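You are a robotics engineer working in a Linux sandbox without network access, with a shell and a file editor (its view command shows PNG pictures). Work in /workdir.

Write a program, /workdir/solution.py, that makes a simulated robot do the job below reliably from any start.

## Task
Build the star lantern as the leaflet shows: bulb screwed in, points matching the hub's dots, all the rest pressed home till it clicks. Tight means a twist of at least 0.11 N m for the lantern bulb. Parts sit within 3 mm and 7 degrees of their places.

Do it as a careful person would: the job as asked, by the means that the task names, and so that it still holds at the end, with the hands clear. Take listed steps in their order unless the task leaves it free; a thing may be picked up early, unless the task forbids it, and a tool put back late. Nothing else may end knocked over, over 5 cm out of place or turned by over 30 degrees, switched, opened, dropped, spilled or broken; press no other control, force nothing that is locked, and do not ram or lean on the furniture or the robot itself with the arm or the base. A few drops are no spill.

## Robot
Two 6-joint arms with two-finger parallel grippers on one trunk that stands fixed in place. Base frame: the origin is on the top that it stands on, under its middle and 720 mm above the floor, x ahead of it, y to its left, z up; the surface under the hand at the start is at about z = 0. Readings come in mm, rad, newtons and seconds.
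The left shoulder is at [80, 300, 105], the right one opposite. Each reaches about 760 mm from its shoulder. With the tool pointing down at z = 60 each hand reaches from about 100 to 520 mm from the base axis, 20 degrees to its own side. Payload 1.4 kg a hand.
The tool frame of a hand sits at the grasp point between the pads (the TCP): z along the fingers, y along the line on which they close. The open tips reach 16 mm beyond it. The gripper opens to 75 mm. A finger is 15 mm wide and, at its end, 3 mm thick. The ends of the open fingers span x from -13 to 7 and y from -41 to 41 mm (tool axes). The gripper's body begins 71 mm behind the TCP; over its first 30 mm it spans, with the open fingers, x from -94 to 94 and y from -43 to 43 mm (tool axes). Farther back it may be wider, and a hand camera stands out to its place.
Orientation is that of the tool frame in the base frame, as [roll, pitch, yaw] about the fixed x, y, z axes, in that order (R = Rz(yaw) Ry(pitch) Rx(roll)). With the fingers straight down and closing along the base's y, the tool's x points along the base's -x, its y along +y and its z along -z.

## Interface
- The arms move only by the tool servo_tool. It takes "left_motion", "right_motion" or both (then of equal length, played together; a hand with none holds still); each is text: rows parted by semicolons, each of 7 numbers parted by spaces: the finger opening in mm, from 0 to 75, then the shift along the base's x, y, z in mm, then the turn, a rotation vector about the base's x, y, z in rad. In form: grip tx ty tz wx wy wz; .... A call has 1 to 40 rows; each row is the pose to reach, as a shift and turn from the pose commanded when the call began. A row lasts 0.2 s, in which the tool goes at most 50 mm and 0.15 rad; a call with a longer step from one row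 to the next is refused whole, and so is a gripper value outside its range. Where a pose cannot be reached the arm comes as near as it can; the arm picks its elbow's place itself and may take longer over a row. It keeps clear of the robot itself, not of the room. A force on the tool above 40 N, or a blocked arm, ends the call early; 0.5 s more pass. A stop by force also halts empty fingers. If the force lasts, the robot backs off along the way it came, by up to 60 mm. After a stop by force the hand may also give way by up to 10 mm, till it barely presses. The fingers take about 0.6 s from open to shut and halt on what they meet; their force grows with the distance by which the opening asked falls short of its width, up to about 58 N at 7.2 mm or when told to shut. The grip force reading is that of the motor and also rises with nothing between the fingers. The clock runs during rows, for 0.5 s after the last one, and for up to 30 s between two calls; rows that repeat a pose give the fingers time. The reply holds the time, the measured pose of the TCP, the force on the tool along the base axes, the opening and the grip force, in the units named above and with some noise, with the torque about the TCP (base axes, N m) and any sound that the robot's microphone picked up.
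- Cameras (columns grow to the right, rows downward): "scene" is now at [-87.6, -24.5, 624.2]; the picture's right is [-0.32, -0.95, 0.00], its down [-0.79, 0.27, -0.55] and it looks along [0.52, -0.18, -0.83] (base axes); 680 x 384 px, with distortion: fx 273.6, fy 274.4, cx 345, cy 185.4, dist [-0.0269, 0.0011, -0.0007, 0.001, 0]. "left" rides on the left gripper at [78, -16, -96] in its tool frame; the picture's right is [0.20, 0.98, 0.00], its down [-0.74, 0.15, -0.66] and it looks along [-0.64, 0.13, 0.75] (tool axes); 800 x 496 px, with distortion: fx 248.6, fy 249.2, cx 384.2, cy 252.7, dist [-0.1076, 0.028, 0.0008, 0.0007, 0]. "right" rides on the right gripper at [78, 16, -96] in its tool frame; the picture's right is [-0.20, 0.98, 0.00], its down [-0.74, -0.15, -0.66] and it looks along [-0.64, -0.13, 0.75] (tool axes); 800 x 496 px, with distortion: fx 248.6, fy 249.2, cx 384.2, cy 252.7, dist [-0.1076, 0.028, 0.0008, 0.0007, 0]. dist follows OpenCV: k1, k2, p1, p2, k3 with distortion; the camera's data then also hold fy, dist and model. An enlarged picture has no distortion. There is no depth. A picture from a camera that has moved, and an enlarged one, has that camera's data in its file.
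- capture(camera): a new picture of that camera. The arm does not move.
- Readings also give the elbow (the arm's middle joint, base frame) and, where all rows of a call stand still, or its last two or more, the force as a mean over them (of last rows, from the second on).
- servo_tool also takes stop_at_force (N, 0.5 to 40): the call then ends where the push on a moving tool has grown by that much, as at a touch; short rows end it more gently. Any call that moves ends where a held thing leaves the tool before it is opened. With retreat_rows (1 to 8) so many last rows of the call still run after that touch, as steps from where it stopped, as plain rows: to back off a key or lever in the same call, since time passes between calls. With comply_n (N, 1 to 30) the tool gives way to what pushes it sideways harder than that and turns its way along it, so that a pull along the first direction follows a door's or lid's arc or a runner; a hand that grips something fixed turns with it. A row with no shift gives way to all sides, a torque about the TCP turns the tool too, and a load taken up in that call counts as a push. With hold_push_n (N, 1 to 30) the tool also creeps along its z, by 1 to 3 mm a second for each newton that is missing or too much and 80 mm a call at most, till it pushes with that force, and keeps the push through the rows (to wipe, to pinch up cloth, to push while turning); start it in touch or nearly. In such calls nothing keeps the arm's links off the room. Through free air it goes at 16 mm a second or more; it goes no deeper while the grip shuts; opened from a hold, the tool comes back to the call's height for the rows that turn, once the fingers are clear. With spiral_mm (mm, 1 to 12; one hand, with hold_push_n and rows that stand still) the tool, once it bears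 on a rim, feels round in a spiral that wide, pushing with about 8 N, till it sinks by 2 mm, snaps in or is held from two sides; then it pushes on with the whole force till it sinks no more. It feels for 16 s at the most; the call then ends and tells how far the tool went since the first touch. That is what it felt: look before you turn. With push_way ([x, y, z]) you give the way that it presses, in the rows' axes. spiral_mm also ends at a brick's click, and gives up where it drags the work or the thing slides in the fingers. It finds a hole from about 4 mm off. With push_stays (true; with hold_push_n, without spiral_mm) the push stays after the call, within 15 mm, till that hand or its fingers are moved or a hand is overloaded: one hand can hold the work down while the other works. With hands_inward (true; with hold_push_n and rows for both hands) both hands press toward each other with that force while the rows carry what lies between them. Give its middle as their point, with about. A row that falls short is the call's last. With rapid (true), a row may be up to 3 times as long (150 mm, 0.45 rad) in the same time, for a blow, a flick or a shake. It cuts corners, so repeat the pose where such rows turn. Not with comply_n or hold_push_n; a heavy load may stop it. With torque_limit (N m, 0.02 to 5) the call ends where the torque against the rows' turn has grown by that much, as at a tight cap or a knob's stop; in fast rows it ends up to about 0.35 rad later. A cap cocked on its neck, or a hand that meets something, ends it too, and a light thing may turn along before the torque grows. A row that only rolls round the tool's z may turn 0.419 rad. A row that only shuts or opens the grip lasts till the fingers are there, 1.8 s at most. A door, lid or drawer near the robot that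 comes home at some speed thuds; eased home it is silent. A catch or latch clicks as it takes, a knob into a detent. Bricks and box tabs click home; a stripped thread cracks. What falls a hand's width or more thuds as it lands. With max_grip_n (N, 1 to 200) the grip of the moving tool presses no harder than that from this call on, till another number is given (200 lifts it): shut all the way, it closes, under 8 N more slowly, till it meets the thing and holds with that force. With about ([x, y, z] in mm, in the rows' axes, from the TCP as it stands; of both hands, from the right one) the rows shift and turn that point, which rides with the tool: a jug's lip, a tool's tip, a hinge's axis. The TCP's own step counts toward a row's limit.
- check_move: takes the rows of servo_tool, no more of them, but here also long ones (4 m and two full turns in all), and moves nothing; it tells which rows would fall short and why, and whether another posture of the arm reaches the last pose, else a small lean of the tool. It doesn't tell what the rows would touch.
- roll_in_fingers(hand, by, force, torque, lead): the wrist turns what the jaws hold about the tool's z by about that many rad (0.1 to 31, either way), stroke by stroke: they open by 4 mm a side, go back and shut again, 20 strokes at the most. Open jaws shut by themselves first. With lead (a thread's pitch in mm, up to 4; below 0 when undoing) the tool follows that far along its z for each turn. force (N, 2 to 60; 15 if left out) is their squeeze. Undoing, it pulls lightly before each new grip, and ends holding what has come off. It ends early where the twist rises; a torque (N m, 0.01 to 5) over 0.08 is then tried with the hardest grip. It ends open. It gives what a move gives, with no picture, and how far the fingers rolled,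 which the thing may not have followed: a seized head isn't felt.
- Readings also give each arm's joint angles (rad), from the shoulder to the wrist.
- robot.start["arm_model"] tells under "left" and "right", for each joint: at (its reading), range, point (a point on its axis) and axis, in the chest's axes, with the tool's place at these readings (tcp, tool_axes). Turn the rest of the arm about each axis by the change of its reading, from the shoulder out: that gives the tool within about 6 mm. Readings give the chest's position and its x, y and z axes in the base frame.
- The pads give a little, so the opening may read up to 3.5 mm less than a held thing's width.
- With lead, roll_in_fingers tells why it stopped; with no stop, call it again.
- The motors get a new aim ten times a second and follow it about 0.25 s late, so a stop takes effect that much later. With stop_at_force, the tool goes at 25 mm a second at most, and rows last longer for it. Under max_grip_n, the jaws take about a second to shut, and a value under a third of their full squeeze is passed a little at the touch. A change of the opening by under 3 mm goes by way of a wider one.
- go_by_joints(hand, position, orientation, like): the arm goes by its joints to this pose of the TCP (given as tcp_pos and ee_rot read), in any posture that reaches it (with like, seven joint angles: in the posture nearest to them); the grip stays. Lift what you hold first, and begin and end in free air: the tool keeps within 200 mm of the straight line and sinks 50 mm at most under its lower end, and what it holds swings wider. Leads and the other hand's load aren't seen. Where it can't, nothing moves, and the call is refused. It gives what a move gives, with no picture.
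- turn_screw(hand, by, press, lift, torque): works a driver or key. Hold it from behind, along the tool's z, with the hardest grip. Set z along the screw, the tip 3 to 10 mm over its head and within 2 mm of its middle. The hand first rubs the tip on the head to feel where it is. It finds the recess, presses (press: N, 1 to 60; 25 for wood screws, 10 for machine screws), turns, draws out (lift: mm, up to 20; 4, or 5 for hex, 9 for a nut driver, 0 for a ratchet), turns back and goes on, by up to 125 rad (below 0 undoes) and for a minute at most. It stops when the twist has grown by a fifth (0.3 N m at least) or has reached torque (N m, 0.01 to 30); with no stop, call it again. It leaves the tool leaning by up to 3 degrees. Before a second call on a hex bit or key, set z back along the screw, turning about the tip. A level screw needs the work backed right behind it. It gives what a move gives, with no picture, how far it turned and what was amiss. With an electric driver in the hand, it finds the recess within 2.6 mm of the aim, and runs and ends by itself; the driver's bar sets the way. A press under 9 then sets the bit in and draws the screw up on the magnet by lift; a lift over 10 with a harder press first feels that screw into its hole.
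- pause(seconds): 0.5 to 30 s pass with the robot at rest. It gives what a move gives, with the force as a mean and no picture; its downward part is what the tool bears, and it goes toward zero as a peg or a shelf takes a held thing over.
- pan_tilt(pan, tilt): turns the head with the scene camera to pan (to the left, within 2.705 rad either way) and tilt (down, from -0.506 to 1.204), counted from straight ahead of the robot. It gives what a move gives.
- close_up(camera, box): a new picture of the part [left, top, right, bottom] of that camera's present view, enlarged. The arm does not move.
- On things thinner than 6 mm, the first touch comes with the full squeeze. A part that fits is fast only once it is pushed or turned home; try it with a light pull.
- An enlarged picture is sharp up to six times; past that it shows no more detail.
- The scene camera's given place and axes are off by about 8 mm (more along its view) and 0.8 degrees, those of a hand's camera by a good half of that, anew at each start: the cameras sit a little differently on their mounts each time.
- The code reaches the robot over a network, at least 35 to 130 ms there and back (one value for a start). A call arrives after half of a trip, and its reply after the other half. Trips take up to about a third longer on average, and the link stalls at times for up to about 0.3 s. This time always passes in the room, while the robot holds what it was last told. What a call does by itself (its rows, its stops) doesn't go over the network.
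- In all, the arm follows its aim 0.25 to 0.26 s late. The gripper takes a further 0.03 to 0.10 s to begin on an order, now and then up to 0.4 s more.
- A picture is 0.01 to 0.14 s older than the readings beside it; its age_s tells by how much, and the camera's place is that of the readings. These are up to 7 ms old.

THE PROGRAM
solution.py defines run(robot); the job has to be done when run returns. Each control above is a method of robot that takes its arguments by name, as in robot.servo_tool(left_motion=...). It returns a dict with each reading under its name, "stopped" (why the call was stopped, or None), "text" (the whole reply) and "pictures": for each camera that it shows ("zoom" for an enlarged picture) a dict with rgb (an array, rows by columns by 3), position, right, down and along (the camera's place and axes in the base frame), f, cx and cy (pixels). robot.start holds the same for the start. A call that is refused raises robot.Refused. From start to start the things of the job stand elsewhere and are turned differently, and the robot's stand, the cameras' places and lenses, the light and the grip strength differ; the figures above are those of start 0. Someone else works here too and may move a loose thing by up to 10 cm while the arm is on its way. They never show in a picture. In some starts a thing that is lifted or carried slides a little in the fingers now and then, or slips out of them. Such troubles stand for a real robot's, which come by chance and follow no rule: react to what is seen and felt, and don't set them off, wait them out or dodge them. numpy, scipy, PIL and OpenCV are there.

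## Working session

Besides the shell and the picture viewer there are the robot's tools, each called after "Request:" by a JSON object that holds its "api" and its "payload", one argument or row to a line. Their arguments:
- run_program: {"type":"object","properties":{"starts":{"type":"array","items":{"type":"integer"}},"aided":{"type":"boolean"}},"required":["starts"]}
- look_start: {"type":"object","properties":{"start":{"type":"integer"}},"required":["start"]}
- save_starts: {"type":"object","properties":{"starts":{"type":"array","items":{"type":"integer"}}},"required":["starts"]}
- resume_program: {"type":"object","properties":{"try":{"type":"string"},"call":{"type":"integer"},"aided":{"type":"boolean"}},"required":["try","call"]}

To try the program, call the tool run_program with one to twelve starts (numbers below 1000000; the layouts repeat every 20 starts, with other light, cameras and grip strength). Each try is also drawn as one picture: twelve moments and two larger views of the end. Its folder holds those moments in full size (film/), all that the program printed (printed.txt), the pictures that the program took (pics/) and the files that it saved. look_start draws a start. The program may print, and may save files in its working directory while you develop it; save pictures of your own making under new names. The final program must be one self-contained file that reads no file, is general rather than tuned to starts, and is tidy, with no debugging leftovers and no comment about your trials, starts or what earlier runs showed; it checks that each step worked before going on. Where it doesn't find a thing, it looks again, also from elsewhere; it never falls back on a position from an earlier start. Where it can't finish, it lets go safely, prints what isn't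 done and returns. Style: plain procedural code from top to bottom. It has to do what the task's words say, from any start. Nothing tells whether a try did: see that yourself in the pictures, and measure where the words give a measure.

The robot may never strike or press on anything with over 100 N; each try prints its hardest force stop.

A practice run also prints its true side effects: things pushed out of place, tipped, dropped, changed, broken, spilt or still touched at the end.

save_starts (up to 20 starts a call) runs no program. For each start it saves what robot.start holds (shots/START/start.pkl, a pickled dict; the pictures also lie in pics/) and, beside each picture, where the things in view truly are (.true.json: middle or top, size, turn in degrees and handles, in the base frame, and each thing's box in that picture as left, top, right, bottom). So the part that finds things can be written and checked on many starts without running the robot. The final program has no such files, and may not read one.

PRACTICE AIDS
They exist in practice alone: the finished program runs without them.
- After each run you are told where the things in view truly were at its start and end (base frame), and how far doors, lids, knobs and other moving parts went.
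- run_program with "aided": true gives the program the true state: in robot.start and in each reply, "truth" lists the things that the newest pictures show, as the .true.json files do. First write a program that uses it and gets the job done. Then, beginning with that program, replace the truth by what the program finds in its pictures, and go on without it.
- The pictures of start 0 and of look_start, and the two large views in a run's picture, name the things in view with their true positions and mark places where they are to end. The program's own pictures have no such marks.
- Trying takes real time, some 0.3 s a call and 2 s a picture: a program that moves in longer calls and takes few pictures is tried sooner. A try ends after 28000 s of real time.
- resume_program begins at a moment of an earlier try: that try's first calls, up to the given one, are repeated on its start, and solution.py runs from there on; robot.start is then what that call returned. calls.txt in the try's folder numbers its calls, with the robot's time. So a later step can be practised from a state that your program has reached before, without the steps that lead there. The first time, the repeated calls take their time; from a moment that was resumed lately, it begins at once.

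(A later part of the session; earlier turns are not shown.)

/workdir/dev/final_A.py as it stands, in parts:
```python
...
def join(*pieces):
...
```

```bash
cd /workdir/dev; cat g_skills.py; sed -n 175,330p d_arm.py
```

```text
from f_plan import *
# ---------------------------------------------------------------- going places

def held_part(job, hand):
    return next((part for part in job["parts"] if part["state"] == "held" and part["hand"] == hand), None)


def tip_error(job, hand, T):
    """How far the fingertips are from where T wants them, a turn counting as it would at 40 mm."""
    now = tool(job, hand)
    return norm(apply(now, [0, 0, 12]) - apply(T, [0, 0, 12])) + 40 * norm(turn_of(T @ inv(now)))


def move_to(job, hand, T, grip=None, tolerance=2.0, tries=1, mm=25.0):
    """Goes straight to T, and makes up for what is missing so many times."""
    path = line_to(job, hand, T)
    if path is None or not glide(job, hand, path, grip, mm):
        return False
    for _ in range(tries):
        if not tolerance < tip_error(job, hand, T) < 12 or not glide(job, hand, path[-1:]):
            break
    dbg_note("moved, off by", (tool(job, hand)[:3, 3] - T[:3, 3]).round(1), np.degrees(turn_of(tool(job, hand) @ inv(T))).round(1))
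    return tip_error(job, hand, T) < 8


def rise(job, hand, height, grip=None):
    path = line_to(job, hand, raised(job, hand, tool(job, hand), height))
    return path is not None and glide(job, hand, path, grip, 20.0)


def way_out(T):
    """Upward, as far as that lies along the pads of a tool at T."""
    return unit(UP - T[2, 1] * T[:3, 1])


def draw_back(job, hand, height=45):
    """Takes the open fingers off a part."""
    T = tool(job, hand)
    path = line_to(job, hand, shift(*14 * way_out(T)) @ T) if abs(T[2, 1]) > 0.15 else None
    if path is not None:
        glide(job, hand, path, mm=10.0, ease=False)
    rise(job, hand, height - (tool(job, hand) - T)[2, 3])


def travel(job, hand, goal, grip=None):
    """Takes the hand, with what it holds, by a free way to the goal (joint angles)."""
    part = held_part(job, hand)
    load = apply(part["pose"], MESH[part["kind"]]["points"]) if part else np.zeros((0, 3))
    path = None if goal is None or joint_room(goal) < 0 else route(job, hand, goal, height_map(job, hand), load)
    if path is None or not glide(job, hand, path, grip):
        dbg_note("no way", hand, goal, path is None)
        return False
    if np.abs(joints(job, hand) - goal).max() > 0.025:
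        dbg_note("late", (joints(job, hand) - goal).round(3))
        glide(job, hand, [goal])
    return np.abs(joints(job, hand) - goal).max() < 0.06


def park(job, hand):
    goal = job[hand]["parking"]
    return np.abs(joints(job, hand) - goal).max() < 0.08 or travel(job, hand, goal)


def call_on(job, hand):
    """Gets the other hand out of this one's way."""
    return park(job, HANDS[hand == "left"])


# ---------------------------------------------------------------- calibrating and searching

def star_mesh(job):
    return join(HUB, *(moved(MESH[part["kind"]], part["pose"]) for part in job["parts"] if part["state"] == "mounted"))


def find_hub(job):
    balance(job, scene_view(job, (350, -30, 0), 420))
    for place in ((330, -130), (330, 130), (330, -330), (330, 330), (200, 0), (480, 0)):
        for pose in find_in(job, scene_view(job, (*place, 0), 640), "hub"):
            view = look(job, "scene", pose[:3, 3], 80)
            fits = [fit_resting(job, view, "hub", pose @ spin("z", 72 * k), ()) for k in range(5)]
            pose, _, known = max(fits, key=lambda fit: fit[1])
            job["cal"][HUB_PLACE] = *pose[:2, 3], math.radians(yaw_of(pose))
            job["hub_found"] = True
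            pose, _, known = refit(view, HUB, pose, 15, 1)
            learn_from_hub(job, view, inv(view["pose"]) @ pose, known)
            return True
    return False


def sight_fingers(job, hand):
    """Learns how the hand's camera sits, from where it sees the fingers."""
    mesh, half = finger_mesh(gap(job, hand)), gap(job, hand) / 2
    view = look(job, hand, apply(tool(job, hand), [[x, y, z] for x, z in ((0, 16), (7, -30)) for y in (-half, half)]), 18)
    to_camera = inv(view["pose"]) @ tool(job, hand)
    guesses = [frame(np.array(offset)) @ to_camera for offset in [(0, 0, 0)] + [(x, y, 0) for x in (-4, 4) for y in (-4, 4)]]
    stiff = spread(8, 0.8)
    seen, quality, known = max((fit_pose(view, mesh, T, stiff, (30, 16, 8, 4), prior=to_camera) for T in guesses), key=lambda fit: fit[1])
    dbg_fit(view, mesh, seen, (), quality)
    if quality > 0.3:
        learn(job, view, lambda cal: inv(camera_pose(view, cal)) @ true_tool(hand, view["joints"], cal), seen, known, False)
    dbg_note("fingers", hand, "%.2f" % quality, job["cal"][SEAT[hand]][:3].round(1), np.degrees(job["cal"][SEAT[hand]][3:]).round(2))
    return quality > 0.3


def sight_hub(job, hand):
    """Learns the arm's errors from where its camera sees the hub."""
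    H = hub_pose(job["cal"])
    view = look(job, hand, H[:3, 3], 95)
    covers = robot_cover(job, view) if view else []
    for _, pose in match(view, "hub", [H], 50, covers, flat=False) if view else ():
        pose, quality, known = refit(view, HUB, pose, 10, 4, covers, (24, 14, 7, 4))
        dbg_note("hub", hand, "%.2f" % quality, (pose[:3, 3] - H[:3, 3]).round(1), np.degrees(turn_of(pose @ inv(H))).round(1))
        if quality > 0.45:
            learn_from_hub(job, view, inv(view["pose"]) @ pose, known)
            return True
    return False


def viewpoint(job, hand, place, bearing, lean, back):
    """Joint angles from which the hand's camera sees a place from behind the fingers. bearing counts from the way in
    which the place lies from the shoulder; the hand stays back by so much, or by more if it can't reach."""
    heights = height_map(job, hand)
    way = place[:2] - shoulder(hand)[:2]
    heading = math.degrees(math.atan2(way[1], way[0]))
    for short in (*range(0, 300, 20), *range(-20, -120, -20)):
        T = (shift(place[0], place[1], 115) @ spin("z", heading) @ shift(-short) @ spin("y", -lean) @ spin("z", bearing) @
             shift(-back) @ DOWN)
        q = true_joints(hand, T, job["cal"])
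        points = apply(T, gripper_points(hand, 75, 75, 25))
        if (joint_room(q) > 0.08 and off_upper_arm(hand, q, points) > 40 and
                clearance(heights, np.vstack([points, arm_points(hand, q)])) > 15):
            return q
    return None


def calibrate(job, hand):
    call_on(job, hand)
    sights = 0
    for k, (bearing, lean, back) in enumerate(((0, 20, 40), (60, 10, 20), (-60, 10, 20), (0, 0, 150), (-25, 30, 0), (25, 5, 80))):
        if sights < 4 and travel(job, hand, viewpoint(job, hand, hub_pose(job["cal"])[:3, 3], bearing, lean, back), 70):
            if not sights:
                balance(job, look(job, hand, hub_pose(job["cal"])[:3, 3], 95))
            if k < 2 or not job[hand]["seen"]:
                job[hand]["seen"] |= sight_fingers(job, hand)
            sights += sight_hub(job, hand)
    return sights >= 2 and job[hand]["seen"]


def all_found(job, kinds):
    return not any(missing(job, kind) > 0 for kind in kinds)


def look_round(job, kinds, places):
    for x, y in places:
        if not all_found(job, kinds):
            take_stock(job, scene_view(job, apply(hub_pose(job["cal"]), [x, y, 0]), 620))


def search(job, kinds):
    """Looks over the table, with the head and then with each hand on two arcs round its shoulder, till no part of these
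    kinds is missing."""
    for hand in HANDS:
        park(job, hand)
    look_round(job, kinds, ((90, -170), (90, 230), (-170, -170), (-170, 230), (0, -430), (0, 470), (-250, -450), (280, 330)))
    arcs = [(390, inward) for inward in (-85, -60, -35, -10, 15, 40)] + [(190, inward) for inward in (60, 20, -20, -60, -100)]
    for bearing in (0, 50, -50):
        for hand in HANDS[::-1]:
            for radius, inward in arcs:
                place = apply(shift(*shoulder(hand)) @ spin("z", MIRROR[hand] * inward), [radius, 0, 0])
                if not all_found(job, kinds) and call_on(job, hand) and travel(job, hand, viewpoint(job, hand, place, bearing, 0, 0), 75):
                    take_stock(job, look(job, hand, apply(tool(job, hand), [-10, 0, 105]), 190))
    return all_found(job, kinds)


# ---------------------------------------------------------------- taking a part and putting it down

SQUEEZE = 30


def forget(job, part):
    job["parts"] = [other for other in job["parts"] if other is not part]
    return False


def sight_loose(job, hand, part):
    """Finds a loose part anew with a hand's camera. One that is not near its place any more is forgotten."""
    kind, old = part["kind"], part["pose"]
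    place = middle_of(kind, old)
    view = look(job, hand, place, RADIUS[kind] + 22)
    sure, pose = recognise(job, view, kind, place, 20, part) if view else (0, None)
    if sure < 0.43:
        view = look(job, hand, place, RADIUS[kind] + 130)
        pose = next(find_in(job, view, kind, part), None) if view else None
    if pose is None:
        job["mirages"].append((kind, place))
        return forget(job, part)
    part["pose"] = unspun(kind, old, pose)
    for other in doubles(job, kind, middle_of(kind, pose), part):
        if other["state"] == "loose":
            forget(job, other)
    return True


def take(job, part, grasp):
    """Grips a loose part and lifts it. Gives False if it isn't in the hand; what was seen of it is then noted."""
    hand, kind = grasp["hand"], part["kind"]
    above = raised(job, hand, shift(*(way_out(grasp["goal"]) - UP) * 20) @ grasp["goal"], 55)
    there = call_on(job, hand) and travel(job, hand, true_joints(hand, above, job["cal"]), grasp["opening"])
    if not (there and sight_loose(job, hand, part)):
        job["failures"].append((hand, grasp["goal"]))
        return False
    anew = best_grasps(job, kind, settled(job, part), {hand: height_map(job, hand, part)},
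                       lambda other: other["hold"] is grasp["hold"]).get((hand, grasp["key"]))
    dbg_note("seen from above", kind, anew and ((anew["goal"] - grasp["goal"])[:3, 3].round(1), np.degrees(turn_of(anew["goal"] @ inv(grasp["goal"]))).round(1), anew["lean"], round(anew["cost"], 1), round(grasp["cost"], 1)))
    if (not anew or anew["cost"] > grasp["cost"] + 6 or norm(turn_of(anew["goal"] @ inv(grasp["goal"]))) > 0.35 or
            norm((anew["goal"] - grasp["goal"])[:3, 3]) > 25):
        job["failures"].append((hand, grasp["goal"]))
        return False
    goal, opening = anew["goal"], anew["opening"]
    hold = inv(settled(job, part)) @ goal
    out = way_out(goal)
    top = ((apply(settled(job, part), MESH[kind]["points"]) - apply(goal, [0, 0, 16])) @ out).max()
    for k, height in enumerate((np.clip(top + 4, 12, 24), 0, 0, 0)):
        if not move_to(job, hand, shift(*height * out) @ part["pose"] @ hold, opening, tries=2, mm=25.0 if height else 8.0):
            break
        view = look(job, hand, middle_of(kind, part["pose"]), RADIUS[kind] + 8)
        fits = [fit_resting(job, view, kind, shift(*step * view["pose"][:3, 1]) @ part["pose"], robot_cover(job, view), (20, 10, 5), 3.0)
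                for step in (0, -2.5, 2.5) if view]
        pose, quality, _ = max(fits, key=lambda fit: fit[1] + 0.03 * (fit is fits[0]), default=(None, 0, 0))
        if quality < (0.5 if kind == "battery" else 0.3):
            break
        part["pose"] = unspun(kind, part["pose"], pose)
        off = apply(inv(tool(job, hand)) @ shift(*height * out) @ part["pose"] @ hold, grasp["centre"]) - grasp["centre"]
        dbg_note("approach", round(height), "quality %.2f" % quality, "off", off.round(1))
        if height == 0 and (np.abs(off) < np.array([1.8, 2.4, 1.1]) + 0.6 * k).all():
            return close_on(job, hand, part, grasp)
    job["failures"].append((hand, grasp["goal"]))
    draw_back(job, hand)
    return False


def push(job, part):
    """Pushes a point to where it can be gripped better, and tells whether that was tried."""
    way = plan_push(job, part)
    if way is None:
        return False
    hand, pusher, way = way
    start = settled(job, part) @ pusher
    job["failures"].append((hand, start))
    there = call_on(job, hand) and travel(job, hand, true_joints(hand, raised(job, hand, start, 55), job["cal"]), 40)
    if there and sight_loose(job, hand, part) and norm((settled(job, part) @ pusher - start)[:3, 3]) < 12:
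        start = settled(job, part) @ pusher
        set_grip(job, hand, 0, max_grip_n=12)
        if move_to(job, hand, shift(z=22) @ start) and move_to(job, hand, start, mm=10.0):
            move_to(job, hand, shift(*way) @ start, tries=0, mm=4.0)
            move_to(job, hand, shift(*way - 8 * unit(way)) @ start, tries=0)
            part["pose"] = shift(*way * 0.6) @ part["pose"]
        rise(job, hand, 70)
        set_grip(job, hand, 60)
        sight_loose(job, hand, part)
    return True


def close_on(job, hand, part, grasp):
    opening = job[hand]["grip"]
    origin, seen = (part["pose"], tool(job, hand), opening), inv(tool(job, hand)) @ part["pose"]
    set_grip(job, hand, 0, max_grip_n=SQUEEZE)
    dbg_note("gripped", part["kind"], gap(job, hand), job["reading"][hand + "_grasp_force"])
    if not -3.5 < gap(job, hand) - grasp["width"] < 1.8:
        set_grip(job, hand, opening)
        job["failures"].append((hand, grasp["goal"]))
        draw_back(job, hand)
        return False
    centre = apply(grasp["hold"], grasp["centre"])
    at = apply(seen, centre)
    if grasp["axis"] is None:
        turn = turn_between(seen[:3, :3] @ grasp["hold"][:3, 1], [0, 1, 0])
    else:
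        axis = seen[:3, :3] @ grasp["axis"]
        turn = turn_between(axis, axis * [1, 0, 1])
    part.update(state="held", hand=hand, pose=shift(y=-at[1]) @ turned(seen, turn, at), centre=centre, width=gap(job, hand),
                gripped_at=at * [1, 0, 1], origin=origin, opening=opening)
    rise(job, hand, 45)
    return check_hold(job, part, first=True)


def still_held(job, part):
    """Whether the fingers still have the part; if not, they open and it is forgotten."""
    if gap(job, part["hand"]) > part["width"] - 3.5:
        return True
    dbg_note("LOST", part["kind"], gap(job, part["hand"]))
    set_grip(job, part["hand"], part["opening"])
    return forget(job, part)


def centred(view, T, part, pose, share):
    """A held part's pose, moved along the line of sight by a share of the way to where it is midway between the pads."""
    at = apply(pose, part["centre"])
    ray = unit(at - view["pose"][:3, 3])
    way = np.clip(-apply(inv(T), at)[1] / (ray @ T[:3, 1]), -7, 7)
    return shift(*ray * way * share * (0.3 if part["kind"] == "tassel" else 1)) @ pose


def sight_held(job, view, part, covers=(), first=False):
    """Finds how the part sits in the fingers. After the first time it is taken to stay so, unless it has plainly slid
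    down between the pads or swung about them."""
    kind, T = part["kind"], tool(job, part["hand"])
    mesh = EDGES[kind]
    pose = old = T @ part["pose"]
    at = apply(old, part["centre"])
    covers = robot_cover(job, view) + list(covers)
    ray = unit(at - view["pose"][:3, 3])
    if first:
        for share in (0.8, 0.5):
            pose, quality, _ = refit(view, mesh, pose, (1.5, 0.6, 1.2), (1.2, 4, 1.2), covers, (20, 10, 5), T, part["centre"], old)
            pose = centred(view, T, part, pose, share)
    else:
        quality = refit(view, mesh, old, 0.15, 0.2, covers, (4,), T, part["centre"])[1]
    if first or quality < 0.8 * part["quality"]:
        axes = turned(T, turn_between(T[:3, 2], -way_out(T)), at)
        guesses = [turned(old, T[:3, 1] * a, at) for a in np.radians([0, -8, 8, -16, 16, -28, 28])]
        kept, least = pose, quality + 0.03 if first else max(quality + 0.1, 0.65 * part["quality"])
        nudged = [shift(*step * view["pose"][:3, 1]) @ turned(old, T[:3, 1] * a, at)
                  for step, a in ((0, 0), (-2, 0), (2, 0), (1.5, 0.1), (-1.5, -0.1))]
        for guess in nudged + [guess for _, guess in match(view, kind, guesses, 15, covers, flat=False)[:4]]:
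            prior = shift(*(at - apply(guess, part["centre"]))) @ guess
            slid, better, _ = refit(view, mesh, guess, (1, 0.5, 4), (1.2, 6, 1.2), covers, (24, 12, 6, 4), axes, part["centre"], prior)
            plain = np.linalg.norm(np.cross(apply(slid, mesh["points"]) - apply(kept, mesh["points"]), ray), axis=1).max() > 1.3
            across, _, outward = apply(inv(T) @ slid, part["centre"]) - part["gripped_at"]
            if plain and better > least and abs(across) < 8.5 and -7.5 < outward < 14:
                pose, quality, least = centred(view, T, part, slid, 0.6), better, better
    dbg_held(kind, quality, inv(T) @ pose @ inv(part["pose"]), apply(inv(T), at))
    part.update(pose=inv(T) @ unspun(kind, old, pose), quality=quality if first else part["quality"])


def check_hold(job, part, first=False):
    if not still_held(job, part):
        return False
    sight_held(job, look(job, part["hand"], apply(pose_of(job, part), MESH[part["kind"]]["points"]), 10), part, first=first)
    return True


def carry(job, part, T, height):
    """Takes the held part to where the tool is so high above T."""
    hand = part["hand"]
    arrived = travel(job, hand, true_joints(hand, raised(job, hand, T, height), job["cal"]))
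    if not arrived and still_held(job, part):
        arrived = travel(job, hand, true_joints(hand, raised(job, hand, T, height), job["cal"]))
    return still_held(job, part) and arrived


def relax(job, hand):
    """Stops pushing."""
    bear_on(job, hand, [(tool(job, hand), 0 * UP, 3)], UP)


def let_go(job, part, opening):
    hand = part["hand"]
    relax(job, hand)
    part.update(state="loose", pose=pose_of(job, part))
    set_grip(job, hand, opening)
    draw_back(job, hand)


def set_down(job, part, T, opening):
    """Lowers the held part from above the tool's pose T till it bears on the ground, and lets go."""
    hand = part["hand"]
    move_to(job, hand, shift(z=5) @ T)
    bear_on(job, hand, [(T, 0 * UP, 3), (shift(z=-2) @ T, -1.2 * UP, 5)], apply(part["pose"], part["centre"]))
    let_go(job, part, opening)
    sight_loose(job, hand, part)


def put_down(job, part, goal, planned, opening):
    """Sets the held part down so that it rests at the goal, or with the tool as planned where the arm can't do that."""
    def aim():
        T = goal @ inv(part["pose"])
        return T if joint_room(true_joints(part["hand"], T, job["cal"])) > 0.03 else planned

    if carry(job, part, aim(), 40) and check_hold(job, part):
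        set_down(job, part, aim(), opening)


def put_back(job, part):
    """Sets the held part down where it was taken; failing that, right under the hand."""
    put_down(job, part, *part["origin"])
    if held_part(job, part["hand"]):
        points = apply(pose_of(job, part), MESH[part["kind"]]["points"])
        set_down(job, part, shift(z=-max(0.0, clearance(height_map(job, part["hand"]), points))) @ tool(job, part["hand"]), part["opening"])
    except job["robot"].Refused:
        dbg_note("REFUSED", rows)
        return False
    whole = not reading["stopped"] and "out of reach" not in reading["text"]
    arm["grip"] = float(grips[-1])
    arm["lead"] = aims[-1] - joints(job, hand) if whole else np.zeros(6)
    return whole


def play_path(job, hand, aims, grip=None):
    """Commands any number of joint aims, in calls that turn the tool by less than half a turn."""
    poses = [tool_at(hand, q) for q in aims]
    turn = sum(norm(turn_of(b @ inv(a))) for a, b in zip(poses, poses[1:]))
    pieces = np.array_split(aims, math.ceil(len(aims) / (40 if turn < 2.7 else 20)))
    return all(play_rows(job, hand, piece, grip) for piece in pieces)


def glide(job, hand, path, grip=None, mm=45.0, rad=0.13, ease=True):
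    """Moves through free air along a path of joint angles, each joint led by what its friction holds it back. If
    something else holds the arm back, it stops leaning on that and gives False."""
    arm = job[hand]
    start = joints(job, hand)
    fine = np.vstack([np.linspace(a, b, 2 + int(np.abs(b - a).max() / 0.02))[1:] for a, b in zip([start, *path], path)])
    leads, lead, last = [], np.clip(arm["lead"], -1.3 * FRICTION_LAG, 1.3 * FRICTION_LAG), start
    for q in fine:
        lead = np.where(np.abs(q - last) > 2e-4 + 0.04 * np.abs(q - last).max(), np.sign(q - last) * FRICTION_LAG, lead)
        leads.append(lead)
        last = q
    aims = np.vstack([start + arm["lead"], fine + leads])
    poses = np.array([tool_at(hand, q) for q in aims])
    turns = np.arccos(np.clip((np.einsum("ijk,ijk->i", poses[1:, :3, :3], poses[:-1, :3, :3]) - 1) / 2, -1, 1))
    paces = [np.linalg.norm(np.diff(poses[:, :3, 3], axis=0), axis=1) / mm, turns / rad, np.abs(np.diff(aims, axis=0)).max(1) / 0.16]
    clock = np.r_[0, np.cumsum(np.max(paces, 0) + 1e-9)]
    ticks = np.linspace(0, clock[-1], 1 + math.ceil(clock[-1]))[1:]
    if ease and clock[-1] > 0.5:
        ticks = np.r_[ticks[:-1], clock[-1] - 0.25 * ticks[0], clock[-1]]
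    if not play_path(job, hand, np.array([np.interp(ticks, clock, aims[:, j]) for j in range(6)]).T, grip):
        return False
    held_back = norm(turn_of(poses[-1] @ inv(read_pose(job["reading"], hand)))) > 0.09
    if held_back:
        dbg_note("HELD BACK", (joints(job, hand) - aims[-1]).round(3), aims[-1].round(2))
        play_path(job, hand, np.linspace(aims[-1], joints(job, hand), 4)[1:])
    went = joints(job, hand) - start
    trust = np.where(np.abs(went) > 0.06, 0.6, 0.2 * (np.abs(went) > 0.003))
    arm["lead"] = np.clip(arm["lead"] + trust * (leads[-1] - arm["lead"]), -2.5 * FRICTION_LAG, 2.5 * FRICTION_LAG)
    return not held_back


def line_to(job, hand, T):
    """Joint angles along the straight way from the tool's true pose to T; None if the arm can't follow it."""
    now = tool(job, hand)
    way, turn = T[:3, 3] - now[:3, 3], turn_of(T @ inv(now))
    path = [true_joints(hand, shift(*way * k) @ turned(now, turn * k, now[:3, 3]), job["cal"])
            for k in np.linspace(0, 1, 2 + int(norm(way) / 15 + norm(turn) / 0.1))[1:]]
    return path if min(map(joint_room, path)) > min(0.01, joint_room(joints(job, hand)) - 0.01) else None


def bear_on(job, hand, steps, point):
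    """Moves in touch with the work. Each step gives the tool's pose, the force that a point of it (tool's frame) is to
    put on the work, and the rows that it takes. The soft joints are led by the torque of that force."""
    aims, last = [joints(job, hand) + job[hand]["lead"]], joints(job, hand)
    lag = np.clip(job[hand]["lead"], -FRICTION_LAG, FRICTION_LAG)
    for T, force, rows in steps:
        q = true_joints(hand, T, job["cal"])
        if joint_room(q) < 0.005:
            return False
        lag = np.where(np.abs(q - last) > 0.001, np.sign(q - last) * FRICTION_LAG, lag)
        aim = q + lag + jacobian(hand, q, point)[:3].T @ force / 1000 / STIFFNESS
        step = inv(tool_at(hand, aims[-1])) @ tool_at(hand, aim)
        rows = max(rows, math.ceil(norm(step[:3, 3]) / 35), math.ceil(norm(turn_of(step)) / 0.125))
        aims += list(np.linspace(aims[-1], aim, 1 + rows)[1:])
        last = q
    return play_path(job, hand, np.array(aims[1:]))


def set_grip(job, hand, opening, **options):
    return any(play_rows(job, hand, [joints(job, hand) + job[hand]["lead"]], opening, **options) for _ in range(3))


# ---------------------------------------------------------------- looking

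def given_pose(picture):
    pose = np.eye(4)
    pose[:3] = np.c_[picture["right"], picture["down"], picture["along"], picture["position"]]
    return frame(pose[:3, 3], turn_of(pose))


def camera_now(job, camera):
    """A view without a picture: where the camera is at present."""
    view = dict(camera=camera, given=job["scene_pose"])
    if camera != "scene":
        view.update(joints=joints(job, camera), mount=job[camera]["mount"])
    view["pose"] = camera_pose(view, job["cal"])
    return view


def enlarge(job, camera, low, high):
    """A view of this box of the camera's picture, at most six times enlarged; taken again if the arm was still swaying."""
    size = np.array(job["robot"].start["pictures"][camera]["rgb"].shape[1::-1])
    low, high = np.maximum(low, 0), np.minimum(high, size)
    if (high - low < 8).any():
        return None
    half = np.maximum(high - low, size / 6) / 2
    middle = np.clip((low + high) / 2, half, size - half)
    box = [int(v) for v in (*np.ceil(middle - half), *np.floor(middle + half))]
    for _ in range(4):
        picture = listen(job, job["robot"].close_up(camera=camera, box=box))["pictures"]["zoom"]
        if camera == "scene":
            job["scene_pose"] = given_pose(picture)
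        if camera == "scene" or math.dist(picture["position"], (read_pose(job["reading"], camera) @ job[camera]["mount"])[:3, 3]) < 2.2:
            break
        dbg_skip(picture)
        take_reading(job, job["robot"].pause(seconds=0.8))
    view = dict(camera_now(job, camera), **make_view(picture, job["gains"][camera]))
    dbg_view(job, view, picture)
    return view


def look(job, camera, points, margin):
    """An enlarged view that holds the points (base frame) with a margin in mm; None if they are out of sight."""
    lens = job["robot"].start["pictures"][camera]
    local = apply(inv(camera_now(job, camera)["pose"]), np.reshape(points, (-1, 3)))
    local = local[local[:, 2] > 15]
    if not len(local):
        return None
    flat = local[:, :2] / local[:, 2:]
    flat = np.vstack([flat + s * margin / local[:, 2:] for s in (-1, 1)])
    r2 = np.minimum((flat ** 2).sum(1, keepdims=True), 3)
    place = flat * (1 + lens["dist"][0] * r2 + lens["dist"][1] * r2 ** 2) * lens["f"] + [lens["cx"], lens["cy"]]
    return enlarge(job, camera, place.min(0), place.max(0))


def scene_view(job, place, width):
    """Turns the head to a place and takes a view that is about so many mm wide there."""
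    lens = job["robot"].start["pictures"]["scene"]
    x, y, z = sight = np.asarray(place, float) - [lens["position"][0], 0, lens["position"][2]]
    take_reading(job, job["robot"].pan_tilt(pan=math.atan2(y, x), tilt=min(1.2, math.atan2(-z, math.hypot(x, y)))))
    half = np.array([0.5, 0.283]) * lens["f"] * width / norm(sight)
    return enlarge(job, "scene", [lens["cx"], lens["cy"]] - half, [lens["cx"], lens["cy"]] + half)
```

```bash
cd /workdir/runs; grep -l "TEXT(zoom)" */log.txt | head; for d in 02[0-9]_* 03[0-8]_*; do [ -f $d/log.txt ] && echo "$d $(grep -c 'heard: .*snap' $d/log.txt) $(grep -c 'heard: .*pop' $d/log.txt) $(tail -1 $d/printed.txt 2>/dev/null | cut -c1-40)"; done | awk '!($2==7 && $3==0)' | tail -40; cat 0[23]*/log.txt | grep "heard" | sed 's/.*heard/heard/; s/\[.*//' | sort | uniq -c; ls /workdir/runs/036_start340/pics | tail -3; cat /workdir/shots/0/pics/*scene.true.json | head -c 700
```

```text
020_start14 0 0 Not done: still to be fitted: bulb, batt
020_start17 0 0 Not done: still to be fitted: bulb, batt
020_start26 0 0 Not done: still to be fitted: bulb, batt
020_start36 7 1 The lantern is built.
020_start9 1 0 Not done: still to be fitted: battery, r
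022_start3 0 0 every row is in reach
023_start14 2 0 Not done: still to be fitted: green poin
023_start26 2 0 Not done: still to be fitted: yellow poi
024_start14 0 0 
025_start14 0 0 
025_start26 0 0 
025_start34 0 0 
025_start46 0 0 
025_start54 0 0 
025_start6 0 0 
026_start100 0 0 Not done: the hub was not found
026_start103 6 0 The lantern is built.
026_start108 6 0 The lantern is built.
026_start114 0 0 Not done: still to be fitted: battery, b
026_start115 7 1 The lantern is built.
026_start116 7 1 The lantern is built.
026_start119 8 1 The lantern is built.
030_start100 2 0 Not done: still to be fitted: yellow poi
030_start114 6 0 Not done: still to be fitted: loop
030_start204 6 0 The lantern is built.
031_start304 6 0 The lantern is built.
032_start301 0 0 
033_start311 0 0 
034_start318 8 1 The lantern is built.
034_start324 7 1 The lantern is built.
035_start324 1 0 
037_start371 2 0 Not done: still to be fitted: yellow poi
038_start371 0 0 
      6 heard: pop 
    609 heard: snap 
680_zoom.png
686_zoom.json
686_zoom.png
{"time_s": 0.0, "things": [{"name": "red star point", "centre": [623.0, 161.0, 13.0], "size": [54.0, 91.0, 25.0], "yaw": -161.0, "tilt": 0, "foot_top_z": [0.0, 25.0], "box": [200, 116, 231, 137]}, {"name": "yellow star point", "centre": [144.0, 110.0, 13.0], "size": [54.0, 91.0, 25.0], "yaw": 43.0, "tilt": 0, "foot_top_z": [0.0, 25.0], "box": [240, 245, 274, 287]}, {"name": "yellow star point", "centre": [451.0, 117.0, 22.0], "size": [54.0, 91.0, 25.0], "yaw": 61.0, "tilt": 0, "foot_top_z": [9.0, 34.0], "box": [226, 148, 249, 177]}, {"name": "green star point", "centre": [371.0, 329.0, 13.0], "size": [54.0, 91.0, 25.0], "yaw": -138.0, "tilt": 0, "foot_top_z": [0.0, 25.0], "box": [139, 193, 1
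```

```bash
cd /workdir/runs; for d in 026_start103 026_start108 030_start204 031_start304 020_start36 026_start115 026_start116; do echo == $d; grep -E "CHECKPOINT hover (batt|ring|dome|tassel|loop)|heard|RESULT (batt|ring|dome|tassel|loop)|LIFT|higher" $d/log.txt | cut -c1-110 | awk '{printf "%s | ", $0} /RESULT/ {print ""}' | grep -v "^[^|]*CHECKPOINT[^|]*| [^|]*heard: snap[^|]*| [^|]*RESULT[^|]*| $" | cut -c1-900; done
```

```text
== 026_start103
== 026_start108
== 030_start204
== 031_start304
[485 652s p164] CHECKPOINT hover tassel real 1720 | [520 694s p174] CHECKPOINT hover tassel real 1826 | [549 732s p181] CHECKPOINT hover tassel real 1915 | [586 789s p194] CHECKPOINT hover loop real 2051 | [593 794s p196] TEXT None heard: snap [-0.2, -0.5, 0.2] [-7.2, -4.3, 0.9] | [599 804s p198] RESULT loop 0.67 0.67 [-0.9  0.1  1.4] [ 0.3 -1.2  0.1] | 
== 020_start36
[630 803s p201] CHECKPOINT hover loop real 1701 | [640 814s p204] TEXT None heard: snap [0.8, 0.1, -0.4] [5.4, 2.6, 12.3] | [641 815s p204] TEXT None heard: pop [-0.2, 0.3, 0.9] [-4.2, -1.4, 5.6] | [645 820s p205] RESULT loop 0.67 0.67 [-0.8 -0.2  2.3] [ 0.5 -0.8  1.9] | 
== 026_start115
[596 773s p202] CHECKPOINT hover loop real 1857 | [603 778s p204] TEXT None heard: snap [0.8, 0.2, 0.3] [1.1, -0.3, 0.8] | [606 784s p205] TEXT None heard: pop [0.2, 0.1, 0.1] [6.4, 2.4, 3.5] | [609 788s p206] RESULT loop 0.71 0.71 [-2.   0.2  2.6] [ 0.7 -0.4 -0.9] | 
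== 026_start116
[578 811s p188] CHECKPOINT hover loop real 1946 | [587 822s p191] TEXT None heard: snap [-0.1, -0.1, 0.2] [-2.9, -2.4, 1.3] | [590 826s p191] TEXT None heard: pop [1.1, 0.0, -0.6] [1.8, -1.0, 1.9] | [592 828s p192] RESULT loop 0.66 0.67 [-2.3  0.5  2.8] [ 0.8 -0.5 -2.4] | 
```

```bash
cd /workdir/runs; for d in 026_start103 026_start108 030_start204 031_start304; do echo == $d; grep -E "CHECKPOINT hover (batt|ring|dome|tassel|loop)|heard|RESULT (batt|ring|dome|tassel|loop)|higher" $d/log.txt | sed 's/CHECKPOINT hover//; s/real.*//; s/TEXT None heard: //; s/\(snap\|pop\) .*/\1/; s/^\[\([0-9]*\)[^]]*\]/\1/' | tr '\n' '|' | cut -c1-1100; echo; done
```

```text
== 026_start103
196  battery |206 snap|211 RESULT battery 0.70 0.20 [0.1 0.2 1.3] [-0.1 -0.1  0. ]|223  battery |235 snap|240 RESULT battery 0.64 0.26 [0.4 0.4 0.9] [ 0.8 -1.   0. ]|410  ring |419 snap|424 RESULT ring 0.61 0.60 [0.1 0.2 0. ] [-0.1 -0.2 -0. ]|437  dome |446 snap|451 RESULT dome 0.59 0.42 [-0.3  0.2  1.2] [-0.1  0.1 -0. ]|462  tassel |468 snap|474 RESULT tassel 0.41 0.40 [ 0.2 -0.3  0. ] [ 1.2 -0.3 -1.1]|731  loop |738 snap|744 RESULT loop 0.60 0.59 [-1.  -0.   1.7] [-0.4 -0.5 -1. ]|

== 026_start108
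223  battery |231 snap|236 RESULT battery 0.71 0.20 [-0.   0.2  1.3] [-0.2 -0.5  0. ]|247  battery |257 snap|262 RESULT battery 0.64 0.22 [-0.2  0.5  1.3] [ 0.8  0.8 -0. ]|438  ring |446 snap|451 RESULT ring 0.56 0.43 [-0.1  0.   0.4] [-0.2 -0.1  0. ]|462  dome |471 snap|476 RESULT dome 0.74 0.24 [-0.7 -0.   1.3] [ 0.2 -0.4  0. ]|487  tassel |494 snap|500 RESULT tassel 0.70 0.69 [ 0.1 -0.1  0.5] [ 0.1  0.8 -1.6]|575  loop |582 snap|588 RESULT loop 0.69 0.63 [-1.4  0.2  2.8] [ 0.9 -1.2 -1.5]|

== 030_start204
166  battery |176 snap|181 RESULT battery 0.68 0.31 [-0.   0.2  1.1] [ 0.1  0.3 -0. ]|194  battery |204 snap|209 RESULT battery 0.64 0.28 [ 0.3 -0.   1.4] [ 0.5 -1.1  0. ]|407  ring |416 snap|421 RESULT ring 0.56 0.43 [ 0.3  0.1 -0.8] [-0.1 -0.8  0. ]|432  dome |443 snap|448 RESULT dome 0.67 0.31 [-0.2 -0.   1.4] [0.1 0.5 0. ]|464  tassel |471 snap|477 RESULT tassel 0.70 0.70 [ 0.3 -0.   0.7] [ 1.4 -0.1 -0.9]|511  loop |518 snap|524 RESULT loop 0.70 0.69 [-0.7  0.   1.3] [ 0.3 -0.9 -1.3]|

== 031_start304
167  battery |177 snap|182 RESULT battery 0.59 0.56 [-0.4 -0.   0.1] [ 1.3 -0.2  0. ]|193  battery |202 snap|207 RESULT battery 0.66 0.28 [-0.1  0.2  1.5] [ 0.4 -0.3  0. ]|404  ring |413 snap|418 RESULT ring 0.56 0.43 [ 0.4 -0.1 -0.6] [-0.1 -0.6  0. ]|429  dome |437 snap|442 RESULT dome 0.64 0.30 [-0.1 -0.2  1.5] [ 0.1  0.2 -0. ]|457  tassel |466 snap|472 RESULT tassel 0.69 0.68 [-0.  -0.3  0.6] [ 1.1 -0.2 -0.2]|485  tassel |520  tassel |549  tassel |586  loop |593 snap|599 RESULT loop 0.67 0.67 [-0.9  0.1  1.4] [ 0.3 -1.2  0.1]|
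```

```bash
cd /workdir/runs; awk -F'[][ ]' '$2>=485 && $2<=590' 031_start304/log.txt | grep -v "moved, off\|carrier\| star \|held " | cut -c1-150 | tail -32; echo; awk -F'[][ ]' '$2>=477 && $2<=505' 030_start204/log.txt | grep -v "moved, off\|carrier\| star " | cut -c1-150 | head -30; echo; awk -F'[][ ]' '$2>=500 && $2<=570' 026_start108/log.txt | grep -v "moved, off\|carrier\| star " | cut -c1-150 | head -20
```

```text
[570 766s p187]    guess tassel score 0.81 quality 0.78 sure 0.79 [ 129.  -283.9    8.7] [0.12 0.87 0.48]
[570 766s p187]    guess tassel score 0.79 quality 0.66 sure 0.72 [ 129.  -283.9    8.8] [0.13 0.79 0.6 ]
[570 766s p187]    guess tassel score 0.80 quality 0.78 sure 0.79 [ 129.1 -283.4    9.6] [0.09 0.89 0.46]
[570 766s p187]    guess tassel score 0.52 quality 0.53 sure 0.52 [ 130.  -283.4    9.6] [ 0.11 -0.61  0.78]
[570 766s p187]    guess tassel score 0.64 quality 0.23 sure 0.38 [ 125.3 -284.7    8.7] [ 0.13 -0.59  0.8 ]
[570 766s p187]    guess tassel score 0.80 quality 0.66 sure 0.72 [ 128.8 -283.9    8.4] [ 0.16  0.73 -0.67]
[570 766s p187] seen from above tassel None
[570 766s p187] NO PLAN tassel [(array([ 129., -284.,    9.]), array([0.12, 0.87, 0.48]))]
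[572 770s p188]    guess tassel score 0.83 quality 0.72 sure 0.77 [ 129.2 -285.1    8.1] [0.12 0.87 0.47]
[572 770s p188]    guess tassel score 0.78 quality 0.53 sure 0.64 [ 129.7 -284.3    9.2] [0.12 0.63 0.77]
[572 770s p188]    guess tassel score 0.83 quality 0.71 sure 0.77 [ 129.2 -285.1    8.1] [0.12 0.87 0.47]
[572 770s p188]    guess tassel score 0.61 quality 0.46 sure 0.53 [ 130.1 -284.4    9.2] [ 0.11 -0.26  0.96]
[572 770s p188]    guess tassel score 0.69 quality 0.33 sure 0.48 [ 130.2 -280.    15. ] [ 0.05  0.7  -0.71]
[572 770s p188] NO PLAN tassel [(array([ 129., -285.,    8.]), array([0.12, 0.87, 0.47]))]
[575 776s p189]    guess tassel score 0.72 quality 0.56 sure 0.64 [ 130.  -284.4    8.8] [0.11 0.88 0.46]
[575 776s p189]    guess tassel score 0.66 quality 0.42 sure 0.53 [ 130.5 -284.4    9.8] [0.1  0.3  0.95]
[575 776s p189]    guess tassel score 0.72 quality 0.56 sure 0.64 [ 130.1 -284.4    8.9] [0.11 0.88 0.46]
[575 776s p189]    guess tassel score 0.72 quality 0.57 sure 0.64 [ 130.1 -284.4    8.9] [0.11 0.88 0.46]
[575 776s p189]    guess tassel score 0.54 quality 0.41 sure 0.47 [ 131.3 -284.4    9.6] [ 0.1  -0.88  0.47]
[575 776s p189]    guess tassel score 0.54 quality 0.41 sure 0.47 [ 131.4 -284.4    9.6] [ 0.1  -0.88  0.47]
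[575 776s p189]    guess tassel score 0.62 quality 0.45 sure 0.53 [ 131.1 -285.7   11.1] [ 0.1   0.43 -0.9 ]
[575 776s p189] NO PLAN tassel [(array([ 130., -284.,    9.]), array([0.11, 0.88, 0.46]))]
[575 776s p189] STEP tassel False 145s
[575 776s p189] CHECKPOINT loop real 2022
[575 776s p189] PLAN loop right (13.7, 0, 0, -15) 8 6.7 True [449. -56.  25.] [0. 0. 1.]
[577 780s p190]    guess loop score 0.85 quality 0.80 sure 0.82 [ 219.2 -387.    30.4] [-0.01 -0.02  1.  ]
[577 780s p190]    guess loop score 0.84 quality 0.79 sure 0.82 [ 219.2 -387.    30.4] [-0.01 -0.01  1.  ]
[577 780s p190] seen from above loop (array([-3.9, -5.2,  0.1]), array([-0.2,  1.6, -0.7]), 8, np.float64(3.3), np.float64(5.9))
[579 782s p191] approach 12 quality 0.74 off [0.9 0.4 1.2]
[581 783s p192] approach 0 quality 0.59 off [-1.3  0.8 -0.3]
[582 784s p192] gripped loop 13.1 28.2
[586 789s p194] CHECKPOINT hover loop real 2051

[477 665s p158] RESULT tassel 0.70 0.70 [ 0.3 -0.   0.7] [ 1.4 -0.1 -0.9]
[477 665s p158] STEP tassel True 49s
[477 665s p158] CHECKPOINT tassel real 1879
[477 665s p158] PLAN tassel right (13.7, 90, 0, 27) 0 12.8 True [ 242. -118.   25.] [0. 0. 1.]
[479 671s p159]    guess tassel score 0.83 quality 0.86 sure 0.84 [ 142.8 -283.4   10.4] [0.08 0.13 0.99]
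[479 671s p159]    guess tassel score 0.83 quality 0.86 sure 0.85 [ 142.9 -283.4   10.4] [0.09 0.13 0.99]
[479 671s p159]    guess tassel score 0.79 quality 0.46 sure 0.60 [ 143.6 -283.7   10.5] [0.09 0.39 0.92]
[479 671s p159]    guess tassel score 0.69 quality 0.64 sure 0.67 [ 143.5 -283.5    9.9] [ 0.11 -0.94  0.33]
[479 671s p159]    guess tassel score 0.76 quality 0.34 sure 0.51 [ 141.2 -284.3    8.4] [ 0.15 -0.6   0.79]
[479 671s p159]    guess tassel score 0.81 quality 0.74 sure 0.77 [ 142.7 -282.9   11.2] [ 0.12 -0.24 -0.96]
[479 671s p159] seen from above tassel [-1.1 -2.8 -2.2] [-1.7  1.  -0.8] 3.5945762706326785 0
[482 674s p160] approach 12 quality 0.77 off [-1.4  0.4  1.6]
[486 676s p161] approach 0 quality 0.79 off [-0.7  0.7  1.9]
[491 681s p162] PLAN tassel right (13.7, 90, 0, 27) 0 19.4 True [ 242. -118.   25.] [0. 0. 1.]
[493 686s p163]    guess tassel score 0.84 quality 0.65 sure 0.74 [ 135.  -282.1    9.4] [0.12 0.77 0.62]
[493 686s p163]    guess tassel score 0.85 quality 0.79 sure 0.82 [ 135.3 -282.2    9.2] [0.11 0.89 0.44]
[493 686s p163]    guess tassel score 0.84 quality 0.68 sure 0.76 [ 135.1 -282.     9.3] [ 0.16  0.53 -0.83]
[493 686s p163] seen from above tassel [-24.6   2.5  -5.5] [ -5.8 -50.6   1.8] inf 0
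[493 686s p163] NO PLAN tassel [(array([ 135., -282.,    9.]), array([0.11, 0.89, 0.44]))]
[493 686s p163] no way right None True
[493 686s p163] NO PLAN tassel [(array([ 135., -282.,    9.]), array([0.11, 0.89, 0.44]))]
[493 686s p163] no way right None True
[493 686s p163] NO PLAN tassel [(array([ 135., -282.,    9.]), array([0.11, 0.89, 0.44]))]
[493 686s p163] STEP tassel False 20s
[493 686s p163] CHECKPOINT loop real 1930
[493 686s p163] PLAN loop right (13.7, 0, 0, -15) 0 1.1 True [450. -53.  25.] [0. 0. 1.]
[500 693s p167]    guess loop score 0.80 quality 0.85 sure 0.83 [ 227.2 -380.4   29.8] [ 0.01 -0.02  1.  ]
[500 693s p167] PLAN loop right (13.7, 0, 0, -15) 8 4.1 True [450. -53.  25.] [0. 0. 1.]
[502 696s p168]    guess loop score 0.87 quality 0.81 sure 0.84 [ 222.5 -388.2   31.3] [-0.01 -0.02  1.  ]
[502 696s p168]    guess loop score 0.87 quality 0.81 sure 0.84 [ 222.5 -388.2   31.3] [-0.01 -0.02  1.  ]

[500 691s p182] RESULT tassel 0.70 0.69 [ 0.1 -0.1  0.5] [ 0.1  0.8 -1.6]
[500 691s p182] STEP tassel True 31s
[500 691s p182] CHECKPOINT tassel real 1640
[525 719s p194] no way right None True
[528 725s p195] no way left None True
[528 725s p195] no way left None True
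[531 730s p196] no way right None True
[539 740s p200] no way right None True
[544 749s p202] no way left None True
[547 754s p203] no way right None True
[552 760s p205] late [ 0.002  0.01  -0.026  0.017 -0.003  0.002]
[556 764s p207] no way right None True
[561 773s p209] no way left None True
[564 779s p210] no way right None True
[564 779s p210] STEP tassel False 88s
[564 779s p210] CHECKPOINT loop real 1802
[564 779s p210] PLAN loop right (13.7, 0, 0, 0) 0 0.1 True [ 402. -201.   25.] [0. 0. 1.]
[566 782s p211]    guess loop score 0.85 quality 0.79 sure 0.82 [ 175.7 -535.7   30.7] [-0.02  0.    1.  ]
[566 782s p211]    guess loop score 0.85 quality 0.79 sure 0.82 [ 175.6 -535.6   30.7] [-0.02 -0.    1.  ]
[566 782s p211] seen from above loop [ 3.5  2.2 -0.1] [ 1.4  1.5 -0. ] 0.031535140826699816 0
```

```bash
cd /workdir; cat > solution.py <<'EOF'
import numpy as np
def run(robot):
    s = robot.start
    hand = min(("left", "right"), key=lambda h: abs(s[h + "_finger_gap"] - 13))
    def say(tag, r):
        heard = [l for l in r["text"].splitlines() if l.startswith("heard")]
        print(tag, r[hand + "_tcp_pos"], np.degrees(r[hand + "_ee_rot"]).round(1), r[hand + "_ft_force"], r[hand + "_moment"], r[hand + "_finger_gap"], heard, r.get("stopped"))
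    def truth():
        r = robot.capture(camera=hand)
        print("   ", [(t["name"], t["centre"], t["yaw"], t["tilt"], t.get("foot_top_z")) for t in r.get("truth", []) if "loop" in t["name"] or "red" in t["name"]])
    def go(tag, dx=0, dy=0, dz=0, wx=0, wy=0, wz=0, grip=0):
        r = getattr(robot, "servo_tool")(**{hand + "_motion": ";".join("%f %f %f %f %f %f %f" % (grip, *(np.array([dx, dy, dz, wx, wy, wz]) * k)) for k in (.33, .66, 1))})
        say(tag, r)
    say("start", s); truth()
    for k in range(5):
        go("twist", wz=0.07)
    truth()
    for k in range(5):
        go("back", wz=-0.07)
    for k in range(4):
        go("tilt", wx=0.06)
    truth()
    for k in range(4):
        go("back", wx=-0.06)
    for k in range(4):
        go("down", dz=-3)
    truth()
EOF
```

```text
(no output)
```

Request:
{"api": "resume_program", "payload": {
  "try": "039_start402",
  "call": 594,
  "aided": true
}}

```text
start 402: the program ran to its end; ended at 894 s after 26 calls; force stops 0; side effects: sl loop is still touched; picture: runs/040_start402/film.png
truly, at the start (base frame, mm): red star point middle [300.0, 347.0, 22.0], turned 154.0 degrees; yellow star point middle [282.0, 523.0, 22.0], turned 103.0 degrees; yellow star point middle [205.0, 252.0, 22.0], turned -92.0 degrees; green star point middle [404.0, 552.0, 17.0], turned -76.0 degrees; green star point middle [124.0, 140.0, 13.0], turned -35.0 degrees; lantern bulb middle [451.0, 224.0, 26.0], turned 91.0 degrees; short battery middle [390.0, -13.0, 24.0], turned -36.0 degrees; short battery middle [451.0, 112.0, 24.0], turned -131.0 degrees; locking ring middle [364.0, -118.0, 19.0], turned 92.0 degrees; lantern dome middle [415.0, -252.0, 36.0], turned 156.0 degrees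; tassel middle [310.0, -43.0, 18.0], turned 90.0 degrees; tassel middle [136.0, -218.0, 9.0], turned -62.0 degrees; hanging loop middle [226.0, -180.0, 30.0], turned -90.0 degrees; lantern hub middle [327.0, 150.0, 19.0], turned -90.0 degrees; black project board middle [335.0, 150.0, 15.0], turned -90.0 degrees; small yellow t-shirt middle [606.0, 229.0, 32.0], its own corners (two of the hem, then the upper outer ends) [[527.0, 225.0, 1.0], [599.0, 233.0, 1.0], [655.0, 131.0, 1.0], [551.0, 306.0, 1.0]], the middle of its top edge [690.0, 206.0, 5.0], 21% lying open
truly, at the end (base frame, mm): red star point middle [414.0, 152.0, 24.0], turned -90.0 degrees; yellow star point middle [357.0, 76.0, 23.0], turned -164.0 degrees; yellow star point middle [361.0, 227.0, 25.0], turned -19.0 degrees; green star point middle [269.0, 107.0, 24.0], turned 124.0 degrees; green star point middle [271.0, 200.0, 25.0], turned 53.0 degrees; locking ring middle [334.0, 151.0, 35.0], turned 75.0 degrees; lantern dome middle [335.0, 150.0, 58.0], turned -55.0 degrees; tassel middle [220.0, 239.0, 23.0], turned 52.0 degrees; tassel middle [215.0, 72.0, 23.0], turned 123.0 degrees; hanging loop middle [461.0, 152.0, 30.0], turned -90.0 degrees; lantern hub middle [328.0, 152.0, 23.0], turned -91.0 degrees; black project board middle [335.0, 150.0, 15.0], turned -90.0 degrees; small yellow t-shirt middle [606.0, 229.0, 32.0], its own corners (two of the hem, then the upper outer ends) [[527.0, 225.0, 1.0], [599.0, 233.0, 1.0], [655.0, 131.0, 1.0], [551.0, 306.0, 1.0]], the middle of its top edge [690.0, 206.0, 5.0], 21% lying open; star lantern leaflet middle [609.0, -164.0, 133.0], turned -90.0 degrees
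ist [450.2, 152.4, 46.1] [-178.7   -3.5 -174.4] [-3.3, 1.2, 2.6] [-0.09, -0.15, -0.51] 13.0 [] None
twist [450.5, 153.6, 45.9] [-178.9   -3.1 -171.8] [-2.8, 2.3, 4.7] [-0.08, -0.08, -0.81] 13.0 [] None
twist [450.6, 153.9, 46.2] [-178.9   -3.  -169.7] [4.7, 1.2, 5.6] [0.01, -0.01, -1.01] 13.0 [] None
twist [450.5, 154.2, 46.2] [-178.8   -2.9 -166.5] [0.2, 0.9, 5.8] [0.01, 0.01, -1.2] 13.7 [] None
    [('red star point', [412.0, 153.0, 22.0], -85.0, 0, [9.0, 34.0]), ('hanging loop', [459.0, 157.0, 30.0], -82.0, 1, [25.0, 35.0])]
back [449.5, 154.5, 46.1] [-178.7   -3.1 -167.4] [-13.1, 4.5, 0.2] [-0.01, -0.16, -0.76] 13.7 [] None
back [450.6, 153.5, 46.1] [-178.5   -3.  -169.2] [0.5, -0.3, 3.1] [0.07, -0.03, -0.39] 13.7 [] None
back [450.2, 152.4, 46.1] [-178.6   -3.3 -171.7] [4.0, -0.9, 3.9] [0.06, 0.03, -0.16] 13.3 [] None
back [449.5, 151.9, 45.8] [-178.6   -3.7 -174.8] [-10.4, 3.4, 0.6] [-0.03, -0.21, -0.04] 13.0 [] None
back [450.1, 150.3, 46.1] [-178.4   -3.6 -177.4] [0.3, -0.4, 3.2] [-0.02, 0.02, 0.11] 13.0 [] None
tilt [449.4, 148.1, 46.1] [ 179.3   -3.7 -178.3] [-8.2, 2.0, 0.4] [-0.15, -0.02, 0.05] 13.0 [] None
tilt [449.2, 146.8, 46.8] [ 176.7   -3.5 -178.3] [-5.3, 1.5, 1.4] [-0.26, 0.1, 0.01] 13.0 [] None
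tilt [448.7, 145.3, 47.6] [ 173.6   -3.3 -177.9] [-9.5, 3.2, 0.7] [-0.38, 0.06, 0.04] 13.0 [] None
tilt [451.3, 142.8, 45.8] [ 171.1   -2.1 -179.5] [-22.1, 9.0, 0.1] [-0.81, -0.94, -0.1] 13.0 [] None
    [('red star point', [415.0, 149.0, 24.0], -92.0, 8, [6.0, 41.0]), ('hanging loop', [462.0, 147.0, 31.0], -91.0, 8, [23.0, 38.0])]
back [453.3, 144.1, 46.2] [ 172.4   -2.3 -179.6] [11.0, -5.6, 7.7] [-0.09, -0.05, -0.06] 13.0 [] None
back [452.5, 146.6, 46.4] [ 174.8   -2.6 -179. ] [4.8, -4.3, 4.8] [0.06, -0.02, -0.04] 13.0 [] None
back [453.1, 148.3, 46.2] [ 177.8   -2.7 -178.9] [7.2, -2.7, 6.8] [0.05, 0.05, -0.04] 13.0 [] None
back [453.1, 149.9, 46.4] [-179.2   -2.9 -178.9] [5.4, -3.5, 7.1] [0.18, 0.04, -0.09] 13.0 [] None
down [453.0, 149.9, 46.2] [-179.2   -2.8 -178.9] [8.6, -2.7, 8.3] [0.2, 0.04, -0.05] 13.0 [] None
down [452.9, 149.9, 45.9] [-179.1   -2.6 -178.9] [10.5, -3.7, 9.9] [0.22, 0.11, -0.04] 13.0 [] None
down [452.7, 150.1, 45.5] [-179.1   -2.5 -178.9] [11.2, -3.8, 11.2] [0.28, 0.26, -0.07] 13.0 [] None
down [452.6, 150.2, 45.4] [-179.    -2.4 -178.9] [4.9, -2.3, 9.9] [0.22, 0.03, -0.05] 13.0 [] None
    [('red star point', [414.0, 152.0, 24.0], -90.0, 3, [8.0, 39.0]), ('hanging loop', [461.0, 152.0, 30.0], -90.0, 3, [24.0, 36.0])]
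```

```bash
cd /workdir; python3 - <<'EOF'
s=open('solution.py').read()
s=s[:s.index('    say("start", s)')]+'''    say("start", s); truth()
    def rub(tag, amp, rot):
        rows = ["0 %f %f 0 %f %f %f" % (amp * np.cos(a), amp * np.sin(a), rot * np.sin(1.3 * a), rot * np.cos(.7 * a), rot * np.sin(.45 * a)) for a in np.arange(30) * .8] + ["0 0 0 0 0 0 0"] * 2
        say(tag, robot.servo_tool(**{hand + "_motion": ";".join(rows)}))
    for k in range(4):
        go("up", dz=2.5)
        rub("rub", 4, 0.05)
        truth()
    for k in range(3):
        go("up", dz=4)
        rub("rub", 5, 0.07)
        truth()
    for k in range(7):
        go("down", dz=-5)
    rub("rub", 3, 0.04)
    truth()
'''
open('solution.py','w').write(s)
EOF
```

```text
(no output)
```

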